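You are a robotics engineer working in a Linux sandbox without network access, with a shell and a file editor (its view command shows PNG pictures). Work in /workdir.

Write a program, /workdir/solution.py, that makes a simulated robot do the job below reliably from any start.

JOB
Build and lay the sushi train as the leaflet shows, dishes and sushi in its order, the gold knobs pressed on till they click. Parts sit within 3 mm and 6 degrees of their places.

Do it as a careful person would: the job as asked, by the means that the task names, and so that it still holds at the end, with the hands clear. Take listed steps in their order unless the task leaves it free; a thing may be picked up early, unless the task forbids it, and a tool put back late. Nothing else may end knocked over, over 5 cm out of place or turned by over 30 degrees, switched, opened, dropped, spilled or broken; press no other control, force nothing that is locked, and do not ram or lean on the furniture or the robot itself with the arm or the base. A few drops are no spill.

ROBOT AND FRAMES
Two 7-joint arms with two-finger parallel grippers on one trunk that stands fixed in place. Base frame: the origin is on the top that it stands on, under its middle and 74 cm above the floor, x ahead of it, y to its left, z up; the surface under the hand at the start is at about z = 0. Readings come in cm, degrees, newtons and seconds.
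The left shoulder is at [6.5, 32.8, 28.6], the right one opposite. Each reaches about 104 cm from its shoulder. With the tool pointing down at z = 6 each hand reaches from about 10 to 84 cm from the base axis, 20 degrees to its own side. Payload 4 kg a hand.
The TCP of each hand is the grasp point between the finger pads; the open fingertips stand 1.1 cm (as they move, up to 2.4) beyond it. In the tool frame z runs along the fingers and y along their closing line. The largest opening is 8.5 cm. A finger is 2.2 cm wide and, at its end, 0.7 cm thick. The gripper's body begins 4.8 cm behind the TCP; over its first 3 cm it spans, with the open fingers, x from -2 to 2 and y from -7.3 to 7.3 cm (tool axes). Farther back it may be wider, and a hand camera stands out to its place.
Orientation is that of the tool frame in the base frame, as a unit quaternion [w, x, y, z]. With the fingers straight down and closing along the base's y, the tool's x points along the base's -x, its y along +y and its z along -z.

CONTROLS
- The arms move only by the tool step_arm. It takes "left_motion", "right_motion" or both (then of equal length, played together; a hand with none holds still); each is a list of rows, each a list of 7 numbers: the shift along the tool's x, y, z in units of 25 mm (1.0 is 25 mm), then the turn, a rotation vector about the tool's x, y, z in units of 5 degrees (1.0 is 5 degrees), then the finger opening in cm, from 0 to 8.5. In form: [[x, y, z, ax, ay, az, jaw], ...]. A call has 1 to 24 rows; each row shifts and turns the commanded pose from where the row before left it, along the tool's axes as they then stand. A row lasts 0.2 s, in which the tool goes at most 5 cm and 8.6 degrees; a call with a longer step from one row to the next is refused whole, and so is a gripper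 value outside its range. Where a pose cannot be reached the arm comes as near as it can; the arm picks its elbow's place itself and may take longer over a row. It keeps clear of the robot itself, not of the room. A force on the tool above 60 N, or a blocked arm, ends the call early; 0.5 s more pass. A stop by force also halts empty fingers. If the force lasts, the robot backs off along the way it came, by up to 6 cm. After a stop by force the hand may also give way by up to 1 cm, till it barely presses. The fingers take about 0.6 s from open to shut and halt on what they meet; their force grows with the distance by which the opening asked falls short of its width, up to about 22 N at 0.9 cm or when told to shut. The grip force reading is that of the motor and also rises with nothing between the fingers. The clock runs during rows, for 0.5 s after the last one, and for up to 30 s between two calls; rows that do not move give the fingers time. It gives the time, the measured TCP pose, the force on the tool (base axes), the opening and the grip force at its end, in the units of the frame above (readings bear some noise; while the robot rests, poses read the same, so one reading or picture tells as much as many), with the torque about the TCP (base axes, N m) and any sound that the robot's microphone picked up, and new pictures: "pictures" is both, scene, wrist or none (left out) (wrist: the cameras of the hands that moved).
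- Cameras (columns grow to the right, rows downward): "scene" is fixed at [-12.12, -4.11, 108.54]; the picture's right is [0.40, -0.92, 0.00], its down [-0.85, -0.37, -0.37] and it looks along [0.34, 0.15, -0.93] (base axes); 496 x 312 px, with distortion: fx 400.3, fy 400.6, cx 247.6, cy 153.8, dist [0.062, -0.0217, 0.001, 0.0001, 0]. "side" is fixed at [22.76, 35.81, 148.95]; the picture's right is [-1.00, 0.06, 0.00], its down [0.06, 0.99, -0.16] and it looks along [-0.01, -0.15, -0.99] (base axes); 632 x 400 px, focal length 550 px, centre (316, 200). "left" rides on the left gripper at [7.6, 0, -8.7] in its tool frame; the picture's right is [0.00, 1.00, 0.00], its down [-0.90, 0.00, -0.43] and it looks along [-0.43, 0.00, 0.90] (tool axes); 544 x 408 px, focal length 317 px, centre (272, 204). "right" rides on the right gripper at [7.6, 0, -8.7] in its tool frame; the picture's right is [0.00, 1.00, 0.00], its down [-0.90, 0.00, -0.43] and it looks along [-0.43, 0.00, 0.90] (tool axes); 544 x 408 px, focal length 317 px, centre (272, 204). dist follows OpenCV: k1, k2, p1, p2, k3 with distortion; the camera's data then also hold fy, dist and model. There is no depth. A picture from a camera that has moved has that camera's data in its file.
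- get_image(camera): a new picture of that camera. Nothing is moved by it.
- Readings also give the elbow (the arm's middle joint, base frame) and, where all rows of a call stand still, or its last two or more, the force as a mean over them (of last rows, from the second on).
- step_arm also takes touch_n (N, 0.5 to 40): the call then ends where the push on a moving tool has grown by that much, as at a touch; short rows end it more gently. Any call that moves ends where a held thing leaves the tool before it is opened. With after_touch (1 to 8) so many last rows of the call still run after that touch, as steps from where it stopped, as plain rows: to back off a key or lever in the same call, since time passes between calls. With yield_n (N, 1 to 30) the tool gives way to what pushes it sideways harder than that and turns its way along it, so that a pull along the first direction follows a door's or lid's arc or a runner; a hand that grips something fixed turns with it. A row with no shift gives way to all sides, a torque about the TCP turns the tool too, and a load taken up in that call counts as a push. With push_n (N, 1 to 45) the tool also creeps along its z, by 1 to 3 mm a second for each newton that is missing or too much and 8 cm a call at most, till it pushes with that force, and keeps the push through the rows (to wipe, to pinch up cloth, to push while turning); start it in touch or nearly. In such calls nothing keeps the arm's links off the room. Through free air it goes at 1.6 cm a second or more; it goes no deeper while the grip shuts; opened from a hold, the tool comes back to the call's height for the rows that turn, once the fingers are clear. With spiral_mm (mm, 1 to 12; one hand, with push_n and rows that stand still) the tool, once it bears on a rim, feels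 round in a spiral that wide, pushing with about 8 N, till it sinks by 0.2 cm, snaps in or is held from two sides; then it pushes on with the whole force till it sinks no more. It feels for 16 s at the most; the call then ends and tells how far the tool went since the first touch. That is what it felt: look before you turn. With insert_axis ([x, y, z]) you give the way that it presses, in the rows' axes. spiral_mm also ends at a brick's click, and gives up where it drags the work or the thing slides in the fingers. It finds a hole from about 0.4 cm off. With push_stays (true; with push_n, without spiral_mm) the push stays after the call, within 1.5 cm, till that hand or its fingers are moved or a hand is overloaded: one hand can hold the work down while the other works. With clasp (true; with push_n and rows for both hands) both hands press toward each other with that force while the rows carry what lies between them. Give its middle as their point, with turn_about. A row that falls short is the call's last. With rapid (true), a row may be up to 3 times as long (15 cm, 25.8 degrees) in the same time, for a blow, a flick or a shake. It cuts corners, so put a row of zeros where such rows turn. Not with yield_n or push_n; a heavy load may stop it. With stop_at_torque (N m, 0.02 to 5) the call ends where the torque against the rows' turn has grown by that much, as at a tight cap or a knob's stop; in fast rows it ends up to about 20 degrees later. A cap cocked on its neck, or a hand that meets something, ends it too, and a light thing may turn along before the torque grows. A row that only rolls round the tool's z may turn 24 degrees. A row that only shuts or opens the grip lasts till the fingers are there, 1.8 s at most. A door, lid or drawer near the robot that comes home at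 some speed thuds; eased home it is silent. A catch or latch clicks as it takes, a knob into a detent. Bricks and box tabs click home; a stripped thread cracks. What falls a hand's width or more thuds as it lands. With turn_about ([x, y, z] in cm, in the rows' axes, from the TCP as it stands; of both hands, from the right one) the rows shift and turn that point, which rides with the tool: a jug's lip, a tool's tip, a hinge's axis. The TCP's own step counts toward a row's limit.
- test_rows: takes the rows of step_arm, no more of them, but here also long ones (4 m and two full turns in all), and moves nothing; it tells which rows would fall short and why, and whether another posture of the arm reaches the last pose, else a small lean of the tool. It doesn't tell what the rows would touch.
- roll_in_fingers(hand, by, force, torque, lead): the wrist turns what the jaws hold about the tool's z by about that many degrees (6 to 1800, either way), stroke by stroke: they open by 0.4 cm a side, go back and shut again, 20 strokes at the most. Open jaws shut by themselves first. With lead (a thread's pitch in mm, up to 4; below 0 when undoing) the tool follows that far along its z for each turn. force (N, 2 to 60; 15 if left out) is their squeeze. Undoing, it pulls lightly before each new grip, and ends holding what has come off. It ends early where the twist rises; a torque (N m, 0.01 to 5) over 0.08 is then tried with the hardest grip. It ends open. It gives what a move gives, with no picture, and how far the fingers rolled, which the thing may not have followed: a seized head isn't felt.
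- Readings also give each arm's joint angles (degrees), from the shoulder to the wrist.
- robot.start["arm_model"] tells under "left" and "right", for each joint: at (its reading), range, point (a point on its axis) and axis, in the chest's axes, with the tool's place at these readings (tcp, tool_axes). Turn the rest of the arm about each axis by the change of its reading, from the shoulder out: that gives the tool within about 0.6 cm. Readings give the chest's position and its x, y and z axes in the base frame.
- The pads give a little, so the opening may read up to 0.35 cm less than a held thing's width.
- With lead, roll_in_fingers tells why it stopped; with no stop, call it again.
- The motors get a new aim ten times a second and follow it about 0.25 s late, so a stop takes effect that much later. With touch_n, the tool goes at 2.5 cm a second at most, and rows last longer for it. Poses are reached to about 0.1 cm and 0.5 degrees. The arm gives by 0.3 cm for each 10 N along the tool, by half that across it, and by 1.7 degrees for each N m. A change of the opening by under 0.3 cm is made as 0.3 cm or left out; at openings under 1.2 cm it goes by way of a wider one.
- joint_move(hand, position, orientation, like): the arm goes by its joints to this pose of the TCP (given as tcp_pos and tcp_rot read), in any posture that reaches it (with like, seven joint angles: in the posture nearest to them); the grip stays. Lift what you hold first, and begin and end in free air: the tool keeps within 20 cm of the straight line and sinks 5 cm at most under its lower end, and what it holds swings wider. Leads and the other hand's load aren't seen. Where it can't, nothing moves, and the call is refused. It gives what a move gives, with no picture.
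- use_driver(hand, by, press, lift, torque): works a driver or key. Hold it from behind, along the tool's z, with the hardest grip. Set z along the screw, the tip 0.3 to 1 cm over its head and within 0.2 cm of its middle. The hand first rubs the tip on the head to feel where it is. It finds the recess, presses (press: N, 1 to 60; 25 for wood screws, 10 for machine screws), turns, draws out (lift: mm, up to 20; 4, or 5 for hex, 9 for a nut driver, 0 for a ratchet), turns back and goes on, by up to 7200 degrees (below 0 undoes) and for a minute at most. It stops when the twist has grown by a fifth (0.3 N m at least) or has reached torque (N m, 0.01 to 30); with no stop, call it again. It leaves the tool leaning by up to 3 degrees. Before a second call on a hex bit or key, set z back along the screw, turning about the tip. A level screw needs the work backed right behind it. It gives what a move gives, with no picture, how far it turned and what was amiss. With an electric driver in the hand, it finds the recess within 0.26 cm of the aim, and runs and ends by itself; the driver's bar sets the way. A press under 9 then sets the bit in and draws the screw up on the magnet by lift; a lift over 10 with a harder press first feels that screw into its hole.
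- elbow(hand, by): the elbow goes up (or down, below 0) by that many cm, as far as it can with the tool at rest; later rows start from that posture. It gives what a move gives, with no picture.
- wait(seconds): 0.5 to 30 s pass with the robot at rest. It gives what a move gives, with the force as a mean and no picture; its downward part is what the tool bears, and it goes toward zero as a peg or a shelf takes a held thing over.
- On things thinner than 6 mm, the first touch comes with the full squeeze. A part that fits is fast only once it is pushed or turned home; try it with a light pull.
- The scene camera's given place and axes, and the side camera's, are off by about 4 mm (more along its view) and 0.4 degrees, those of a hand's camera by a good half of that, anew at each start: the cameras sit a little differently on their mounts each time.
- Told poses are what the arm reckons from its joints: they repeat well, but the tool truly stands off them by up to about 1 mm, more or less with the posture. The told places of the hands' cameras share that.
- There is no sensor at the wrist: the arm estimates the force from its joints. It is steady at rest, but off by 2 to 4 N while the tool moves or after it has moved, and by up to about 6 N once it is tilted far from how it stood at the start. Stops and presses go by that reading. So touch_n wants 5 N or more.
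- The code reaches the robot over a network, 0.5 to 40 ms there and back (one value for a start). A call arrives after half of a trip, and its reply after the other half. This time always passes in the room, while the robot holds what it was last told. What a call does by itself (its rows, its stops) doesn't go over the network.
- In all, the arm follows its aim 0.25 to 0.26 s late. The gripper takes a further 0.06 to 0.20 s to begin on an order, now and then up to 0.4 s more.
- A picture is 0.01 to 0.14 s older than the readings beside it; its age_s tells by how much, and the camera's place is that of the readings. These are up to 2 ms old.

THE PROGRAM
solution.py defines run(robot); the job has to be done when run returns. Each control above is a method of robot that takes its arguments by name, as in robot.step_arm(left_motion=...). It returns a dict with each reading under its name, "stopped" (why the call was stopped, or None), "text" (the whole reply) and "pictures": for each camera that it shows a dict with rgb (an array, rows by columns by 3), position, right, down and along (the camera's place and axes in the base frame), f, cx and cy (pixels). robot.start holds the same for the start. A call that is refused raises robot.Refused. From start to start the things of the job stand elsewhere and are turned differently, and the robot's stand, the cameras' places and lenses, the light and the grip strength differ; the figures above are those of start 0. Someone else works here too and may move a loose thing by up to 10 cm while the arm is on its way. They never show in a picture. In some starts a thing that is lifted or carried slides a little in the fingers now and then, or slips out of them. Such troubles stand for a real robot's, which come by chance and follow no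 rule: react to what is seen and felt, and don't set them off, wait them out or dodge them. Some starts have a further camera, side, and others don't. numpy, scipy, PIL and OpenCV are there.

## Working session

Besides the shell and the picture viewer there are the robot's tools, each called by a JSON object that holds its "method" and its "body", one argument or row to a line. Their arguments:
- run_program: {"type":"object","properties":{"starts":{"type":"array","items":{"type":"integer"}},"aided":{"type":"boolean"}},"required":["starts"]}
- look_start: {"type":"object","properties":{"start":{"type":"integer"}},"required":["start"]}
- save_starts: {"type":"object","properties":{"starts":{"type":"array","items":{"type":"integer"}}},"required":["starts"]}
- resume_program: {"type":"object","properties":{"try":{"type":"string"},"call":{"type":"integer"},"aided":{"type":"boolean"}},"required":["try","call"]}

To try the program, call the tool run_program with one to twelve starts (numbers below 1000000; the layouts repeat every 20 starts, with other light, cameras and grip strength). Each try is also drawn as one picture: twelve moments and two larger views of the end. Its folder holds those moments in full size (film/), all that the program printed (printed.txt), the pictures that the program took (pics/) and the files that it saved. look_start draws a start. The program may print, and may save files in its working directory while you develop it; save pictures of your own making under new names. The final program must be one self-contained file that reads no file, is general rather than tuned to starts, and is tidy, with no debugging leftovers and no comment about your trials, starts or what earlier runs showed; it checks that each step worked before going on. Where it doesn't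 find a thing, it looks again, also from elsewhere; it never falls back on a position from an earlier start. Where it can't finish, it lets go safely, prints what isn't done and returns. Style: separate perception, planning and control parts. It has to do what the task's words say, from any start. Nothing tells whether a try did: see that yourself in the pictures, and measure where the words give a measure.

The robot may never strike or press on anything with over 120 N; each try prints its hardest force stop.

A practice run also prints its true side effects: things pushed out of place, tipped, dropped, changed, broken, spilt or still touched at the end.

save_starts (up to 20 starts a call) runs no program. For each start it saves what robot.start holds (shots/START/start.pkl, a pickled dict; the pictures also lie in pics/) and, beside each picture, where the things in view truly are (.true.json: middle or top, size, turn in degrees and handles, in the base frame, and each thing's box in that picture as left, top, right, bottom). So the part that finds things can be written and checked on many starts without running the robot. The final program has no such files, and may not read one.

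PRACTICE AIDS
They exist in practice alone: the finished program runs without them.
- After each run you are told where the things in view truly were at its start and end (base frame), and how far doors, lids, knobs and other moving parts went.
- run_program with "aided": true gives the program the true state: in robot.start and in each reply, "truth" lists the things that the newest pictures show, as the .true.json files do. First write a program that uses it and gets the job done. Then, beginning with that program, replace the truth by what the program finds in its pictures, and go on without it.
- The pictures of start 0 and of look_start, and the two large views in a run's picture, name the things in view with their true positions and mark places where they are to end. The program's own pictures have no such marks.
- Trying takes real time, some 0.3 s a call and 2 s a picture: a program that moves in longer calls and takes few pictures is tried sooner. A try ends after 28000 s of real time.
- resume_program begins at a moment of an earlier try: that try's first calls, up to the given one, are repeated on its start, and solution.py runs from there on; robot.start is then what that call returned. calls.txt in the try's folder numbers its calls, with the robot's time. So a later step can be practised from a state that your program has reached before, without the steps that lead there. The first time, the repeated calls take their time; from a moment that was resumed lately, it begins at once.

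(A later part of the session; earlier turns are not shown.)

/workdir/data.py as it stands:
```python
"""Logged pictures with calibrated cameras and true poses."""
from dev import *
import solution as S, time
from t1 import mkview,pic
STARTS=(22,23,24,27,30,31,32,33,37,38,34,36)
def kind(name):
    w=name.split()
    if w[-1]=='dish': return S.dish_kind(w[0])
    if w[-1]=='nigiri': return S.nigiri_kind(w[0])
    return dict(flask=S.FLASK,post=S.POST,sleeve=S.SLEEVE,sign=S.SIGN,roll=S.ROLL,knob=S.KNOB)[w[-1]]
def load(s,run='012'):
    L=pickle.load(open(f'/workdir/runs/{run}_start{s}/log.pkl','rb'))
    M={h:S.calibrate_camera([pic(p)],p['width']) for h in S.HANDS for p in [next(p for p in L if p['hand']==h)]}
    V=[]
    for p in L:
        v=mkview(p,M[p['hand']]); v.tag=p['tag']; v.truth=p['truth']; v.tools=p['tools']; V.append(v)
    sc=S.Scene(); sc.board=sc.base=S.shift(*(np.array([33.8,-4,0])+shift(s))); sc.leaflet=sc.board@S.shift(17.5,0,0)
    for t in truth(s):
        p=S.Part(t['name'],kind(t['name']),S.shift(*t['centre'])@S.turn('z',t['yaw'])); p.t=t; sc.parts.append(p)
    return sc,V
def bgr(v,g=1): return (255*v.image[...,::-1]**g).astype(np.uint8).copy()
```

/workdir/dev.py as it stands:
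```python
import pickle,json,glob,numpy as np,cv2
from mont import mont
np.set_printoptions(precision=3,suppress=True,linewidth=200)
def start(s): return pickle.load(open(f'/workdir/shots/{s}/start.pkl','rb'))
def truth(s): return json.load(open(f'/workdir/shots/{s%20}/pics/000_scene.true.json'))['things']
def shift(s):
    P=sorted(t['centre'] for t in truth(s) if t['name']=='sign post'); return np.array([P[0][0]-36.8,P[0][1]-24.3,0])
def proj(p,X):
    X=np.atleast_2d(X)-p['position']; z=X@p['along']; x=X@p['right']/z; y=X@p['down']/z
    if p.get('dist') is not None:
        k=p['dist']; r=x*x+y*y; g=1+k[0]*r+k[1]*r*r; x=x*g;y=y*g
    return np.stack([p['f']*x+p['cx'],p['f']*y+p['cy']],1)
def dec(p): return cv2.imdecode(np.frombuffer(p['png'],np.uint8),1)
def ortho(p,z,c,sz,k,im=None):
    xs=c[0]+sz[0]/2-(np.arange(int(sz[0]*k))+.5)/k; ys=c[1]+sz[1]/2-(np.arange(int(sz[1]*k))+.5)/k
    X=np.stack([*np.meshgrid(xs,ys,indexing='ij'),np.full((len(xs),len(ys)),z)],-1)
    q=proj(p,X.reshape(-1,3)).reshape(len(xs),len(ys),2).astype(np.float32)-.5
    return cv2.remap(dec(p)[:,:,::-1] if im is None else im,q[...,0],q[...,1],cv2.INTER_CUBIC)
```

```bash
cd /workdir; cat mock.py; cat fake.py
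```

```text
"""Kinematic mock of the robot: catches code errors before a real try."""
from dev import *
import solution as S, os, copy
from scipy.spatial.transform import Rotation as Rot
class Mock:
    class Refused(Exception): pass
    def __init__(s,n):
        s.start=start(n); s.start['truth']=truth(n); s.r={k:v for k,v in s.start.items()}; s.calls=0; s.pics=0
        a=S.Arms(s); s.T={h:a.tool(h) for h in S.HANDS}
    def out(s,pics=()):
        s.calls+=1; r=dict(s.r); r['stopped']=None; r['text']=''; r['pictures']={}
        for h in S.HANDS:
            x,y,z,w=Rot.from_matrix(s.T[h][:3,:3]).as_quat(); r[h+'_tcp_pos']=s.T[h][:3,3].round(2).tolist(); r[h+'_tcp_rot']=[w,x,y,z]
        for h in pics:
            C=s.T[h]@S.CAMERA_MOUNT; s.pics+=1; r['pictures'][h]=dict(s.start['pictures'][h],position=C[:3,3],right=C[:3,0],down=C[:3,1],along=C[:3,2])
        return r
    def step_arm(s,left_motion=None,right_motion=None,pictures=None,**kw):
        hs=[]
        for h,m in (('left',left_motion),('right',right_motion)):
            if m is None: continue
            hs.append(h); assert 1<=len(m)<=24
            for row in m:
                assert np.linalg.norm(row[:3])<=2.001 and np.linalg.norm(row[3:6])<=8.6/5 and 0<=row[6]<=8.5,row
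                s.T[h]=s.T[h]@S.shift(*np.array(row[:3])*2.5)@S.spin(np.array(row[3:6])*5); s.r[h+'_grip_width']=row[6]
            q=S.inverse_kinematics(h,s.T[h],np.arange(-60,61,3.)); d=np.nan_to_num(np.linalg.norm(q-s.r[h+'_joint angles'],axis=1),nan=1e9)
            if d.min()<1e8: s.r[h+'_joint angles']=q[d.argmin()].tolist()
            else: print('MOCK: no ik',h,s.T[h][:3,3])
            s.r['clock']+=.2*len(m)+.5
        return s.out(hs if pictures else ())
    def joint_move(s,hand,position,orientation,like):
        w,x,y,z=orientation; s.T[hand]=S.shift(*position)@S.spin(Rot.from_quat([x,y,z,w]).as_rotvec(degrees=True))
        s.r['clock']+=1+np.abs(np.array(like)-s.r[hand+'_joint angles']).max()/25; s.r[hand+'_joint angles']=like; return s.out()
    def wait(s,seconds): s.r['clock']+=seconds; return s.out()
if __name__=='__main__':
    import sys,time
    m=Mock(int(sys.argv[1])); os.makedirs('/tmp/mock',exist_ok=True); os.chdir('/tmp/mock'); t=time.time(); S.run(m); print('calls',m.calls,'pics',m.pics,'clock',m.r['clock'],'cpu',time.time()-t)
"""Plan the whole job on true poses with a kinematic mock and fake eyes."""
from data import *
from mock import Mock
import sys,os,io,contextlib
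from multiprocessing import Pool
KN=pickle.load(open('/workdir/knobs.pkl','rb'))
def world(n):
    T=truth(n); B=np.array([33.8,-4,0])+shift(n); f=f'/workdir/runs/012_start{n%20+20}/gt.pkl'; out=[]
    G=pickle.load(open(f,'rb')) if os.path.exists(f) else None
    for k,t in enumerate(T):
        K=kind(t['name']); c=np.array(t['centre']); P=S.shift(*c)@S.turn('z',t['yaw'])
        if t['tilt']>3:
            if G: P=G[k]
            else:
                r=c-B; hd=(0 if r[0]>0 else 180) if abs(r[0])-15>abs(r[1])-39 else (90 if r[1]>0 else -90); P=S.shift(*c)@S.turn('z',hd)@S.turn('y',t['tilt'])
        out.append((t['name'],K,S.levelled(K,P)))
    kn=KN.get(n%20+20) or []
    for k in range(2): out.append(('knob',S.KNOB,S.shift(*kn[k]) if len(kn)==2 else None))
    return B,out
def assign(parts,W):
    W=list(W); R={}
    for p in parts:
        k=next(k for k,(nm,K,P) in enumerate(W) if K.name==p.kind.name and (K.name not in('dish','nigiri') or nm.split()[0]==p.name.split()[0])); R[p]=W.pop(k)[2]
    return R
def one(n,verbose=False):
    B,W=world(n); m=Mock(n); log=[]
    class V: camera=np.eye(4)
    class Eyes(S.Eyes):
        def overview(s): s.scene.board=s.scene.base=S.shift(*B); s.scene.leaflet=S.shift(*B)@S.shift(18,0,0); return True
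        def learn_site(s,shots):
            for p,P in assign(s.scene.parts,W).items(): p.pose=P
            for p in s.scene.parts:
                if p.pose is None: p.pose=S.shift(*w.planner.free_spots(p,B+[0,25,0])[0][0])@S.shift(z=1.1)
        def note(s,shot,held=()):
            v=V(); v.view=V(); v.view.camera=shot.tool@S.CAMERA_MOUNT; return v
        def inspect(s,p,sights): p.inspected=True
        def track(s,p,pose,sights): return pose
        def fit_base(s,sight): pass
        def has_slid(s,*a): return False
        def seen_at(s,p,g,sight): return g
    class Wk(S.Worker):
        def pick(s,g,*a):
            log.append(f"{g.part.name[:9]}:{g.hand[0]}{180-S.tilt_of(g.hover.tool):.0f}" + ('n' if g.opening-g.width<1 else '')); super().pick(g,*a)
        def release(s,pose,*a):
            log[-1]+=f">{180-S.tilt_of(s.arms.tool(s.grasp.hand)):.0f}"+(f"@{(S.origin(pose)-B)[:2].round(0)}" if pose[2,3]<5.9 else ''); super().release(pose,*a)
        def press_home(s,*a): pass
        def feel_in(s,st,seat,t): s.arms.glide(s.grasp.hand,seat); return seat
        def __init__(s,r,sc):
            nonlocal w; super().__init__(r,sc); s.eyes=Eyes(s.arms,sc); s.arms.holds=lambda h,w:True; w=s
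    class J:
        def __init__(s,*a): pass
        def polished(s,p): return S.Match(p,1,1,1)
    w=None; o=(S.Worker,S.Judge); S.Worker,S.Judge=Wk,J; t=time.time(); buf=io.StringIO()
    try:
        with contextlib.redirect_stdout(buf): S.run(m)
    finally: S.Worker,S.Judge=o
    odd=[l for l in log if verbose or not l.endswith(('l0>0','r0>0'))]
    return f"{n} cpu{time.time()-t:.0f} clock{m.r['clock']:.0f} "+' '.join(odd)+'\n   '+buf.getvalue()[-400:].replace('the sushi train is built and laid\n','').replace('\n',' | ')
if __name__=='__main__':
    cv2.setNumThreads(0)
    with Pool(2) as P:
        for r in P.imap(one,[int(a) for a in sys.argv[1:]] or range(20)): print(r.rstrip(),flush=True)
```

```bash
cd /workdir; cat src/75_skills.py
```

```text
# ======================================================================================
# Control: looking, picking and placing
# ======================================================================================

SURVEYS = (((10, 33), (-12, 33), (-13, 4), (13, 9)),
           ((0, 43), (-18, 19), (0, 0), (15, 22)),
           ((-20, 40), (-22, 3), (-2, 18), (16, 42)))
TRIAL_OFFSETS = np.array([(0, 0), (1, 0), (-1, 0), (0, 0.9), (0, -0.9), (2, 0), (-2, 0), (1, 0.9), (-1, -0.9),
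                          (1, -0.9), (-1, 0.9), (3, 0), (-3, 0), (0, 1.8), (0, -1.8), (4.3, 0), (-4.3, 0)]) * 0.14


class Worker:
    """The skills of the two hands. Each leaves the hands in free air, also when it fails."""

    def __init__(self, robot, scene):
        self.scene, self.arms = scene, Arms(robot)
        self.eyes = Eyes(self.arms, scene)
        self.planner = Planner(scene, self.arms, self.parked_joints)
        self.router = Planner(scene, self.arms, self.arms.joints)
        self.parkings, self.last_hand, self.surveys, self.doubts = {}, HANDS[0], cycle(SURVEYS), []
        self.grasp = self.gripped = None

    # ---- getting about

    def parked_joints(self, hand):
        return self.parkings[hand].joints if hand in self.parkings else None

    def move(self, stance):
        """Swing along a clear route, with whatever the hand holds."""
        arms, grasp, spheres = self.arms, self.grasp, hand_spheres(self.arms.width(stance.hand))
        if grasp and grasp.hand == stance.hand:
            for node in self.router.route(stance, np.vstack([spheres, load_spheres(grasp.part.kind, grasp.hold)])):
                for stage in in_stages(arms.joints(stance.hand), node):
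                    try:
                        arms.swing(stage)
                    finally:
                        self.check_hold()
        else:
            for node in self.router.route(stance, spheres):
                arms.swing(node)

    def park(self, hand):
        self.parkings[hand] = self.planner.parking(hand)
        if distance(self.arms.tool(hand), self.parkings[hand].tool) > 1:
            self.move(self.parkings[hand])

    def go(self, stance):
        """Get the other hand out of the way, then move."""
        self.park(other(stance.hand))
        self.last_hand = stance.hand
        self.move(stance)

    def rise(self, hand, height=HOVER, **options):
        self.arms.glide(hand, raised(self.arms.tool(hand), height), 1.5, **options)

    def come_down(self, hand):
        """Lower a hand to working height; a high one draws back first, as its wrist may reach over a shelf."""
        x, _, z = origin(self.arms.tool(hand))
        if z > 30 and x > 26:
            self.arms.glide(hand, shift(26 - x) @ self.arms.tool(hand), touch_n=12)
        self.rise(hand, min(24 - z, 0), touch_n=12, pictures='scene')

    # ---- looking

    def shoot(self, hand):
        self.arms.pause(hand, pictures='wrist')
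        return self.eyes.shot(hand)

    def look(self, stance):
        self.go(stance)
        return self.eyes.note(self.shoot(stance.hand))

    def survey(self, hands):
        """Shots from well above each hand's half of the board, from other places than the last time."""
        targets = next(self.surveys)
        for hand in hands:
            for x, y in targets:
                target = apply(self.scene.board, [x, SIDE[hand] * y, BOARD_TOP])
                for _ in range(2):
                    try:
                        self.go(self.planner.viewpoint(target, 29, (hand,), 8, (160, 180, 200)))
                    except Setback:
                        continue
                    yield self.shoot(hand)
                    break

    def get_to_know_site(self):
        """Find the board, then look the whole work place over with both hands."""
        arms, eyes = self.arms, self.eyes
        shots = [eyes.shot(hand) for hand in HANDS]
        found = eyes.overview()
        for hand in HANDS:
            self.come_down(hand)
        for _ in range(3):
            if found or eyes.overview():
                break
            for hand in HANDS:
                arms.glide(hand, shift(0, 6 * SIDE[hand]) @ arms.tool(hand), pictures='scene', touch_n=10)
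        else:
            raise Setback('the green board is not seen')
        for _ in SURVEYS:
            shots += self.survey(HANDS[::-1])
            try:
                return eyes.learn_site(shots)
            except Setback as setback:
                print(f'looking again, as {setback}')
        raise Setback('the work place is not recognised')

    def search(self, near=None):
        """Look for the parts whose place is unknown: first round a point, then all over."""
        eyes = self.eyes
        eyes.find(CLEAR)
        if near is not None and eyes.missing():
            self.arms.set_jaw(self.last_hand, OPEN)
            self.look(self.planner.viewpoint(np.r_[near[:2], BOARD_TOP], 27, best_slant=5))
            eyes.reconsider(CLEAR)
        for _ in SURVEYS:
            if eyes.missing():
                for shot in self.survey((self.last_hand, other(self.last_hand))):
                    eyes.note(shot)
                    eyes.find(CLEAR)
                    if not eyes.missing():
                        return
                eyes.reconsider(FOUND)
                eyes.find(FAINT)

    def inspect(self, part):
        """Look closely at a part from two sides, to tell how it lies."""
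        centre, reach = origin(part.pose), 17 + 4 * (part.radius > 3)
        first = self.planner.viewpoint(centre, reach, best_slant=25, part=part)
        sights = [self.look(first)]
        if part.pose is not None:
            seen_from = centre - origin(sights[0].view.camera)
            sights.append(self.look(self.planner.viewpoint(centre, reach, (first.hand,), 35, apart=[seen_from], part=part)))
        if part.pose is None:
            raise Setback(f'the {part.name} is not where it was seen')
        self.eyes.inspect(part, sights)

    # ---- picking

    def pick(self, grasp, lift=HOVER):
        """Take a part, after a last look from right above it."""
        arms, part, hand = self.arms, grasp.part, grasp.hand
        arms.set_jaw(hand, grasp.opening)
        sight = self.look(grasp.hover)
        planned = raised(grasp.hover.tool, -HOVER) @ grasp.hold
        pose = None if part.pose is None else self.eyes.track(part, planned, self.eyes.sights[-3:] if tilt_of(planned) > 1 else [sight])
        if pose is None:
            part.pose, self.eyes.sights = None, [sight]
            raise Setback(f'the {part.name} is not where it was seen')
        if distance(pose, planned) > 0.7:
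            part.pose, part.inspected = pose, False
            raise Setback(f'the {part.name} is a little off from where it was seen')
        tool = pose @ inverse(grasp.hold)
        self.eyes.forget()
        arms.glide(hand, raised(tool, min(HOVER - 0.5, 3.5)), 1.5)
        self.close_on(grasp, tool, raised(tool, HOVER))
        self.rise(hand, lift)
        self.check_hold()

    def close_on(self, grasp, tool, retreat):
        """Bring the open fingers round a part and close them; if that fails, go back."""
        arms, part, hand = self.arms, grasp.part, grasp.hand
        part.inspected = False
        blocked = arms.glide(hand, tool, 0.4, touch_n=7) and distance(arms.tool(hand), tool) > 0.2
        if not blocked:
            if part.kind.squeeze:
                arms.set_jaw(hand, grasp.width - part.kind.squeeze)
            else:
                arms.close_softly(hand, grasp.width)
            self.gripped = self.shoot(hand)
            if arms.holds(hand, grasp.width) and arms.width(hand) < grasp.width - 0.3:
                self.eyes.rule_out(part, part.pose)
            elif arms.holds(hand, grasp.width):
                miss = inverse(arms.tool(hand)) @ tool
                hold = shift(miss[0, 3], 0, miss[2, 3]) @ turn('y', rotation_between(np.eye(4), miss)[1]) @ grasp.hold
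                self.grasp, part.pose = grasp._replace(hold=hold), None
                return
            arms.set_jaw(hand, grasp.opening)
        arms.glide(hand, retreat, 1.5)
        arms.bar(grasp.hover)
        raise Setback(f'the fingers {"were blocked at" if blocked else "missed"} the {part.name}')

    def check_hold(self):
        grasp = self.grasp
        if not self.arms.holds(grasp.hand, grasp.width):
            self.grasp = None
            self.eyes.forget()
            raise Setback(f'the {grasp.part.name} has slipped out of the fingers')

    # ---- placing

    def carry(self, placements, rise):
        """Take the held part to a stance above the best placement that the arm gets to."""
        for _ in range(4):
            stance = self.planner.delivery(self.grasp, placements, rise)
            try:
                self.go(stance)
                return stance
            except Barred as barred:
                print(f'trying another posture, as {barred}')
        raise Setback('the arm does not get to the place')

    def release(self, pose, lift=HOVER):
        """Let go of the held part, which should then be at a pose, and lift the hand clear."""
        grasp, self.grasp = self.grasp, None
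        self.arms.set_jaw(grasp.hand, max(grasp.width + RELEASE, 1.5))
        grasp.part.pose = levelled(grasp.part.kind, pose)
        self.eyes.forget()
        self.rise(grasp.hand, lift)

    def set_down(self, placements):
        """Put the held part down on the board."""
        grasp, arms = self.grasp, self.arms
        tool = raised(self.carry(placements, HOVER).tool, -HOVER)
        if not arms.glide(grasp.hand, raised(tool, 1.2), 0.8, touch_n=8):
            arms.lower(grasp.hand, raised(tool, -0.1 if grasp.part.is_food else -0.5))
        pose = tool @ grasp.hold
        if tilt_of(pose) < 45:
            pose = shift(*pose[:2, 3], BOARD_TOP + grasp.part.kind.height / 2) @ turn('z', heading_of(pose[:3, 0]))
        self.release(pose)

    def hand_over(self):
        """Pass the sign from the hand that holds it by its edges to the other, which takes it by its faces."""
        arms, given = self.arms, self.grasp
        part, giver, taker, width = given.part, given.hand, other(given.hand), SIGN.grips[0].width
        offer, hold = self.planner.handover(given)
        self.go(offer)
        pose = arms.tool(giver) @ given.hold
        arms.set_jaw(taker, width + 2.5)
        hover = self.router.stance(taker, (pose @ inverse(hold) @ shift(z=-HOVER))[None])
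        try:
            part.pose = pose
            self.move(hover)
            part.pose = None
            seen = Judge(part, [self.eyes.note(self.shoot(taker))], self.scene, origin(pose)).polished(pose)
            self.check_hold()
            if seen.quality > FOUND:
                pose = seen.pose
            self.close_on(Grasp(part, taker, hold, width, width + 2.5, hover), pose @ inverse(hold), hover.tool)
            arms.set_jaw(giver, given.width + 1.6)
            arms.glide(giver, arms.tool(giver) @ shift(z=-HOVER), 1.5)
            part.pose = pose
            self.park(giver)
        finally:
            part.pose = None
        self.check_hold()

    def draw_out(self, part):
        """Press lightly on a part with the shut fingers and draw it into the open."""
        arms, (stance, way) = self.arms, self.planner.dragging(part)
        hand, top = stance.hand, raised(stance.tool, -HOVER)
        arms.set_jaw(hand, 0)
        self.go(stance)
        arms.glide(hand, raised(top, 1.2), 1.0, touch_n=8)
        arms.lower(hand, raised(top, -0.5))
        arms.glide(hand, shift(*way) @ arms.tool(hand), 0.3, push_n=6)
        self.rise(hand)
        arms.set_jaw(hand, OPEN)
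        part.pose, part.inspected, part.dragged = shift(*way) @ part.pose, False, True
        self.eyes.forget()

    def set_upright(self, part):
        """Stand a part up on a free spot of the board, or at least bring it a step nearer to that."""
        near, placements = origin(part.pose), None
        try:
            if part.kind is SIGN and tilt_of(part.pose) > 45:
                grasp = self.planner.grasp(part, end_grips(SIGN), spares=SPARES[:1 + part.dragged])
            else:
                grasp, placements = self.planner.righting(part)
        except NoWay:
            return self.draw_out(part)
        self.pick(grasp)
        if placements is None:
            self.hand_over()
        self.set_down(placements or self.planner.restings(part, near))

    def feel_in(self, stance, seat, travel):
        """Lower the held part into the mouth of its place; where it meets the rim, try a little beside."""
        arms, hand = self.arms, stance.hand
        bite, ways = min(travel + 0.3, 1.2), turn('z', heading_of(seat[:3, 1]) - 90)[:3, :2]
        for offset in TRIAL_OFFSETS[:None if travel > 1 else 7]:
            aim = shift(*ways @ offset) @ seat
            arms.glide(hand, raised(aim, travel + 0.45), 0.6, touch_n=8)
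            depth = bite - arms.lower(hand, raised(aim, travel - bite))
            self.check_hold()
            if depth > min(travel / 2, 0.75):
                return aim
            self.rise(hand, 0.4)
        arms.glide(hand, raised(seat, travel + 2))
        arms.bar(stance)
        raise Setback(f'the {self.grasp.part.name} does not go into its place')

    def aim(self, stance):
        """Look at the held part and at the base below it; tells by what the base differs from the plan.

        A part that has slid in the fingers is to be gripped anew, except for a post, which would not stand alone.
        """
        grasp, planned = self.grasp, self.scene.base
        part, shot = grasp.part, self.shoot(stance.hand)
        self.check_hold()
        if part.kind is not POST and part.regrips < 3 and self.eyes.has_slid(grasp, self.gripped, shot):
            part.regrips += 1
            raise Setback(f'the {part.name} has slid in the fingers')
        self.eyes.fit_base(self.eyes.note(shot, placed(shot.tool @ grasp.hold, part.kind.solids)))
        return self.scene.base @ inverse(planned)

    def fit(self, step):
        """Pick a part up and put it into its place on the base."""
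        arms, scene, part = self.arms, self.scene, step.part
        rise = max(step.travel, 0.5) + 2.5
        beside = distance(part.pose, scene.base @ step.place) < step.travel + 1
        grasp = self.planner.grasp(part, part.kind.grips, fittings(part.kind, scene.base @ step.place), rise)
        self.pick(grasp, max(HOVER, rise * beside))
        stance = self.carry(fittings(part.kind, scene.base @ step.place), rise)
        hand, seat = stance.hand, self.aim(stance) @ raised(stance.tool, -rise)
        arms.sounds = ''
        if step.travel:
            seat = self.feel_in(stance, seat, step.travel)
        if arms.height(hand) > seat[2, 3] + 1.2:
            arms.glide(hand, raised(seat, 0.9), 0.6, touch_n=8)
        if part.kind is KNOB:
            arms.lower(hand, raised(seat, -0.5), force=14)
        elif part.is_food or step.travel > 1:
            arms.lower(hand, raised(seat, 0.0 if part.is_food else -0.3))
        self.check_hold()
        self.release(scene.base @ step.place, max(HOVER, rise - part.kind.height / 2))

    def press_home(self, knob):
        """Press a knob down on its post with the shut fingers, ever more firmly, until it has clicked."""
        arms, hand = self.arms, self.last_hand
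        top = apply(knob.pose, [0, 0, KNOB.height / 2 + fingertip(0)])
        tool = shift(*top) @ turn('z', heading_of(arms.tool(hand)[:3, 1]) - 90) @ DOWN
        for force in (30, 36, 40):
            if 'snap' not in arms.sounds:
                arms.set_jaw(hand, 0)
                arms.glide(hand, raised(tool, 1.2), 1.0, touch_n=8)
                arms.lower(hand, raised(tool, -force / 14), 0.18, force)
                arms.glide(hand, raised(tool, 3.0))
        if 'snap' not in arms.sounds:
            self.doubts.append(f'the {knob.name} was pressed, but did not click')

    # ---- checking

    def sits(self, step, sight, leeway=0.0):
        """Whether a sight shows a part in its place; if it shows the part beside that, its pose is corrected."""
        part, goal = step.part, self.scene.base @ step.place
        pose = self.eyes.seen_at(part, goal, sight)
        part.inspected = pose is not None
        if pose is None:
            return False
        twist = abs(wrap(heading_of(pose[:3, 0]) - heading_of(goal[:3, 0]))) * part.is_food
        fits = distance(pose, goal) < step.slack + leeway and twist < 4 + 20 * leeway
        part.pose = goal if fits else pose
        return fits

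    def look_at_base(self, spot, reach, **options):
        sight = self.look(self.planner.viewpoint(apply(self.scene.base, spot), reach, **options))
        self.eyes.fit_base(sight)
        return sight

    def check_place(self, step):
        """See whether a part that was just let go sits in its place."""
        step.part.done = True
        sight = self.eyes.note(self.shoot(self.last_hand))
        self.eyes.fit_base(sight)
        if not self.sits(step, sight):
            self.check_closely(step)

    def check_closely(self, step):
        """Look at a part's place from another side; if the part is not seen to stand there, find out how it lies."""
        part, goal = step.part, self.scene.base @ step.place
        seen_from = origin(goal) - origin(self.eyes.sights[-1].view.camera)
        sight = self.look_at_base(origin(step.place), 16 + part.radius, apart=[seen_from], part=part)
        part.done = self.sits(step, sight)
        if part.done or part.inspected:
            return
        try:
            self.inspect(part)
            part.done = distance(part.pose, goal) < step.slack + 0.15 and tilt_of(part.pose) < 8
        except Setback:
            self.search(origin(goal))
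            if part.pose is None:
                part.done = True
                self.doubts.append(f'the {part.name} was put in its place, but is not seen there')
        if part.done:
            part.pose = goal

    def review(self, steps):
        """Look the work over from in front, and closely at whatever leaves a doubt; the posts are hidden by now."""
        sights = []
        for y in (7, -7):
            sights.append((self.look_at_base([-2, y, 8], 23, best_slant=25), self.scene.base))
        for step in (step for step in steps if step.part.kind is not POST):
            for sight, self.scene.base in sorted(sights, key=lambda pair: distance(pair[0].view.camera, step.part.pose)):
                if self.sits(step, sight, 0.12):
                    break
            else:
                self.check_closely(step)

    def put_aside(self):
        """Set down whatever is held, the way it is held."""
        if self.grasp:
            self.check_hold()
            grasp, tool = self.grasp, self.arms.tool(self.grasp.hand)
            try:
                self.set_down(self.planner.restings(grasp.part, origin(tool)))
            except NoWay:
                self.set_down(self.planner.restings(grasp.part, origin(tool), (DOWN @ grasp.hold)[2, :3]))

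    def withdraw(self):
        """Let go safely and take both hands clear."""
        for action in (self.put_aside, self.put_straight_down, lambda: self.park(self.last_hand),
                       lambda: self.park(other(self.last_hand))):
            try:
                action()
            except Setback as setback:
                print(f'while withdrawing: {setback}')

    def put_straight_down(self):
        if self.grasp:
            hand, tool = self.grasp.hand, self.arms.tool(self.grasp.hand)
            self.arms.lower(hand, moved_to(tool, [*tool[:2, 3], 2.5]), 0.5)
            self.release(self.arms.tool(hand) @ self.grasp.hold)
```

```bash
cd /workdir; cat src/70_control.py src/80_job.py
```

```text
# ======================================================================================
# Control: moving the arms and the grippers
# ======================================================================================

class Arms:
    """Commands to the robot, and its latest readings."""

    def __init__(self, robot):
        self.robot, self.reply = robot, dict(robot.start)
        self.jaw = {hand: OPEN for hand in HANDS}
        self.barred, self.trail = ({hand: [] for hand in HANDS} for _ in range(2))
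        self.sounds = ''

    def call(self, control, **arguments):
        try:
            reply = getattr(self.robot, control)(**arguments)
        except self.robot.Refused as refusal:
            raise Setback(f'{control} was refused: {refusal}')
        self.reply.update(reply)
        self.sounds += ' ' + str(reply.get('heard') or '')
        return reply['stopped']

    def tool(self, hand):
        w, x, y, z = self.reply[hand + '_tcp_rot']
        return shift(*self.reply[hand + '_tcp_pos']) @ spin(Rotation.from_quat([x, y, z, w]).as_rotvec(degrees=True))

    def joints(self, hand):
        return np.array(self.reply[hand + '_joint angles'], float)

    def width(self, hand):
        return self.reply[hand + '_grip_width']

    def height(self, hand):
        return self.reply[hand + '_tcp_pos'][2]

    def holds(self, hand, width):
        """Whether the fingers press on something of about this width; a faint force is read more than once."""
        for _ in range(3):
            if self.reply[hand + '_gripper_force'] > 0.55:
                return 0.6 * width < self.width(hand) < width + 0.4
            self.pause(hand)
        return False

    def play(self, hand, rows, **options):
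        """Send rows of a shift and a turn in the tool's axes; tells why they were stopped, if they were."""
        rows = [[*map(float, np.r_[row[:3] / 2.5, row[3:] / 5]), float(self.jaw[hand])] for row in np.array(rows)]
        return self.call('step_arm', **{hand + '_motion': rows}, **options)

    def rows_to(self, hand, goal, step):
        start = self.tool(hand)
        way, twist = origin(goal) - origin(start), rotation_between(start, goal)
        count = int(np.clip(np.ceil(max(np.linalg.norm(way) / step, np.linalg.norm(twist) / 7)), 1, 23))
        return [np.r_[way @ (start @ spin(twist * k / count))[:3, :3], twist] / count for k in range(count)]

    def glide(self, hand, goal, step=2.5, **options):
        """Move the tool along a straight line."""
        return self.play(hand, self.rows_to(hand, goal, step) + [np.zeros(6)], **options)

    def pause(self, hand, rows=1, **options):
        return self.play(hand, np.zeros((rows, 6)), **options)

    def lower(self, hand, goal, step=0.15, force=5.0, **options):
        """Move towards a pose until the hand feels a touch; tells how far above the pose it stopped."""
        self.glide(hand, goal, step, touch_n=force, **options)
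        return self.height(hand) - goal[2, 3]

    def swing(self, stance):
        """Move by the joints into a stance."""
        x, y, z, w = Rotation.from_matrix(stance.tool[:3, :3]).as_quat().tolist()
        try:
            stopped = self.call('joint_move', hand=stance.hand, position=origin(stance.tool).tolist(),
                                orientation=[w, x, y, z], like=stance.joints.tolist())
        except Setback as refusal:
            stopped = refusal
        if stopped:
            self.bar(stance)
            raise Barred(f'the {stance.hand} arm did not get there: {stopped}')
        self.trail[stance.hand].append(stance)

    def bar(self, stance):
        """Note a posture that has not worked, so that it is not planned again."""
        self.barred[stance.hand].append(stance.joints)

    def set_jaw(self, hand, opening, **options):
        self.jaw[hand] = float(np.clip(opening, 0, OPEN))
        self.pause(hand, 2, **options)

    def close_softly(self, hand, width):
        """Bring the jaws just clear of something soft, then close them by the smallest step that they make."""
        aim = clear = width + 0.17
        for _ in range(4):
            self.set_jaw(hand, aim + 0.5)
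            self.set_jaw(hand, aim)
            if abs(self.width(hand) - clear) < 0.055:
                self.set_jaw(hand, self.width(hand) - 0.24)
                return
            aim += 0.7 * (clear - self.width(hand))
# ======================================================================================
# The job
# ======================================================================================

Step = namedtuple('Step', 'part place travel slack')
Step.__doc__ = """place: the part's final pose in the base's frame; travel: how far it slides in to get there;
slack: how far off it may be seen to sit."""

MENU = (('red', 'egg'), ('blue', 'carrot'), ('white', 'roll'), ('green', 'beetroot'), ('black', 'cucumber'))
POST_TOP, DISH_FLOOR = DECK_TOP + POST.height, 7.0
ATTEMPTS, ROUNDS = 20, 3


def leaflet_steps():
    """The leaflet's steps in their order; its dishes and sushi run from left to right."""
    def step(name, kind, spot, foot, mouth, slack=1.0):
        return Step(Part(name, kind), shift(*spot, foot + kind.height / 2) @ turn('z', 90), mouth - foot, slack)

    posts = (('left', (0, POST_Y)), ('right', (0, -POST_Y)))
    steps = [step('soy flask', FLASK, (0, 0), DECK_TOP, DECK_TOP + 0.4)]
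    steps += [step(f'{side} post', POST, spot, DECK_TOP, SOCKET_TOP) for side, spot in posts]
    steps += [step(f'{side} sleeve', SLEEVE, spot, SOCKET_TOP, POST_TOP) for side, spot in posts]
    steps += [step('sign', SIGN, (0, 0), SOCKET_TOP + SLEEVE.height, POST_TOP)]
    steps += [step(f'{side} knob', KNOB, spot, POST_TOP - 1.2, POST_TOP) for side, spot in posts]
    for (paint, _), seat in zip(MENU, SEATS):
        steps.append(step(f'{paint} dish', dish_kind(paint), seat, BELT_TOP, SEAT_TOP, 0.27))
    for (_, sushi), seat in zip(MENU, SEATS):
        kind = ROLL if sushi == 'roll' else nigiri_kind(sushi)
        steps.append(step(f'{sushi} sushi', kind, seat, DISH_FLOOR, DISH_FLOOR, 0.21))
    return steps


def advance(worker, step):
    """Do the next thing that brings a part nearer to its place."""
    part = step.part
    if not part.inspected:
        worker.inspect(part)
    elif tilt_of(part.pose) > 1:
        worker.set_upright(part)
    else:
        try:
            worker.fit(step)
        except NoWay:
            if worker.grasp:
                raise
            worker.set_upright(part)
            return
        if part.kind is KNOB:
            worker.press_home(part)
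        worker.check_place(step)


def carry_out(worker, step):
    """Work at a step until it is seen to be done, or the attempts are used up."""
    part, near = step.part, None
    for _ in range(ATTEMPTS):
        if part.done:
            return
        try:
            worker.put_aside()
            if worker.eyes.missing():
                worker.search(near)
            if part.pose is None:
                raise Setback(f'the {part.name} is not found')
            near = origin(part.pose)
            advance(worker, step)
        except Setback as setback:
            print(f'{part.name}: {setback}')
            part.inspected &= not isinstance(setback, NoWay)
            if part.pose is None:
                near = origin(worker.arms.tool(worker.last_hand))
    if not part.done:
        raise Setback(f'the {part.name} could not be put in its place')


def run(robot):
    scene, steps = Scene(), leaflet_steps()
    scene.parts = [step.part for step in steps]
    worker = Worker(robot, scene)
    try:
        worker.get_to_know_site()
        for _ in range(ROUNDS):
            for step in steps:
                carry_out(worker, step)
            worker.review(steps)
            if all(part.done for part in scene.parts):
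                break
    except Exception as trouble:
        print(f'giving up: {trouble!r}')
    if scene.board is not None:
        worker.withdraw()
    undone = [part.name for part in scene.parts if not part.done]
    for doubt in worker.doubts:
        print(doubt)
    print('not done: ' + ', '.join(undone) if undone else 'the sushi train is built and laid')
```

```bash
cd /workdir; cat src/55_eyes.py
```

```text
# ======================================================================================
# Perception: keeping the scene up to date
# ======================================================================================

Shot = namedtuple('Shot', 'hand picture tool solids')
Shot.__doc__ = """A picture of a hand's camera, with the tool's pose and the pieces of the robot that it may show."""

GONE = -0.45


class Eyes:
    """Turns pictures into knowledge of the scene. It keeps the sights taken since anything last moved."""

    def __init__(self, arms, scene):
        self.arms, self.scene = arms, scene
        self.mounts, self.gains, self.sights = {}, {}, []

    def overview(self):
        """Find the board roughly with whichever of the fixed cameras shows it."""
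        solids = TRUNK + MOUNTS + [solid for hand in HANDS for solid in arm_solids(hand, self.arms.joints(hand))]
        for name in ('scene', 'side'):
            picture = self.arms.reply['pictures'].get(name)
            board = None if picture is None else find_board(View(picture, told_camera(picture), solids))
            if board is not None:
                self.scene.board = self.scene.base = board
                self.scene.leaflet = board @ shift(BOARD_HALF[0] + 1.5)
                return True
        return False

    def shot(self, hand):
        picture = self.arms.reply['pictures'][hand]
        tool = moved_to(told_camera(picture) @ inverse(CAMERA_MOUNT), origin(self.arms.tool(hand)))
        solids = (placed(tool, finger_solids(self.arms.width(hand))) + TRUNK + MOUNTS
                  + arm_solids(hand, self.arms.joints(hand))[:1]
                  + arm_solids(other(hand), self.arms.joints(other(hand))))
        return Shot(hand, picture, tool, solids)

    def view(self, shot):
        return View(shot.picture, shot.tool @ self.mounts[shot.hand], shot.solids)

    def learn_site(self, shots):
        """Calibrate both cameras and find board, leaflet, base and parts, from shots taken with open jaws."""
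        scene = self.scene
        for hand in HANDS:
            pictures = [shot.picture for shot in shots if shot.hand == hand]
            self.mounts[hand] = calibrate_camera(pictures, self.arms.width(hand))
        views = [self.view(shot) for shot in shots]
        scene.board = scene.base = fit_board(views, scene.board)
        scene.leaflet = find_leaflet(views, scene.board)
        bases = [base for base in (fit_base(view, scene.base) for view in views) if base is not None]
        if not bases:
            raise Setback('the belt base is not seen')
        scene.base = min(bases, key=lambda base: distance(base, np.mean(bases, 0)))
        for hand in HANDS:
            self.gains[hand] = white_balance([v for v, shot in zip(views, shots) if shot.hand == hand], scene.board)
        self.sights = [Sight(view, self.gains[shot.hand], scene) for view, shot in zip(views, shots)]
        self.find(FOUND)

    def note(self, shot, held=()):
        """Take in a new shot; loose parts that it does not show where they were are looked for afresh.

        held: the solids of a part in the hand.
        """
        view = self.view(shot._replace(solids=shot.solids + list(held)))
        sight = Sight(view, self.gains[shot.hand], self.scene)
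        self.sights = self.sights[-12:] + [sight]
        for part in self.scene.others():
            if not part.done and view.shows(origin(part.pose)) and self.is_gone(part, sight):
                self.rule_out(part, part.pose)
        return sight

    def is_gone(self, part, sight):
        judge = Judge(part, [sight], self.scene, origin(part.pose))
        match = judge.match(part.pose)
        return match.area > 300 and match.quality < GONE and judge.tracked(part.pose).quality < GONE

    def forget(self):
        """Drop the sights, as something has been moved."""
        self.sights = []

    def missing(self):
        return [part for part in self.scene.parts if part.pose is None]

    def find(self, least):
        find_parts(self.missing(), self.sights, self.scene, least)

    def reconsider(self, least):
        """Find the missing parts along with the loose ones in sight, which may have been mistaken or knocked."""
        earlier = {part: part.pose for part in self.scene.others()
                   if not part.done and any(sight.view.shows(origin(part.pose)) for sight in self.sights)}
        for part in earlier:
            part.pose = None
        self.find(least)
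        for part, pose in earlier.items():
            if part.pose is None and all(distance(pose, found.pose) > 1.2 for found in self.scene.others()):
                part.pose = pose

    def rule_out(self, part, pose):
        """Note that a part is not at a place where it was thought to be."""
        part.ruled_out.append(pose)
        part.pose, self.sights = None, self.sights[-1:]

    def inspect(self, part, sights):
        """Work out how a part lies, from close sights of it; it may turn out to be another part, or nothing."""
        match = inspect_part(part, sights, self.scene)
        believed, part.pose = part.pose, None
        rival = max(rivals_of(match, sights, self.scene), key=strength, default=None)
        if rival and strength(rival) > 1.15 * strength(match):
            accept(rival, False)
        elif match.quality > np.clip(part.quality / 2, FAINT, 0.3) and match.claim > 0:
            return accept(match, True)
        self.rule_out(part, believed)
        raise Setback(f'the {part.name} is not where it was seen')

    def track(self, part, pose, sights):
        """The exact pose of a part that lies about as given, or None if it is not there."""
        if tilt_of(pose) < 1 and self.scene.level(origin(pose)) > BOARD_TOP:
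            return self.seen_at(part, pose, sights[-1])
        match = Judge(part, sights, self.scene, origin(pose)).tracked(pose)
        return match.pose if match.quality > FOUND / 2 else None

    def fit_base(self, sight):
        """Bring the base's pose into line with what a hand sees from where it is."""
        solids = [solid for part in self.scene.others() for solid in part.solids()]
        base = fit_base(sight.view, self.scene.base, solids)
        if base is not None:
            self.scene.base = base

    def has_slid(self, grasp, gripped, shot):
        """Whether a part lies otherwise in the fingers than in the shot taken when it was gripped."""
        before, after = self.view(gripped), self.view(shot)
        corners = cv2.convexHull(np.int32(before.project(apply(gripped.tool @ grasp.hold, grasp.part.hull))))
        covered = cv2.fillConvexPoly(np.zeros(before.image.shape[:2], np.uint8), corners, 1)
        in_front = after.depths(self.scene.things()) < after.depth_of(origin(shot.tool @ grasp.hold))
        return has_moved(before, after, grown(covered, 2) & ~before.hidden() & ~grown(in_front, 3))

    def seen_at(self, part, pose, sight):
        """The exact pose of a part that stands about as given, by its contour; None if the sight does not show it."""
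        tracing = trace(part, pose, sight.view, self.scene)
        quality = Judge(part, [sight], self.scene, origin(pose)).match(tracing.pose).quality
        return tracing.pose if tracing.fit + 0.25 * quality > 0.19 else None
```

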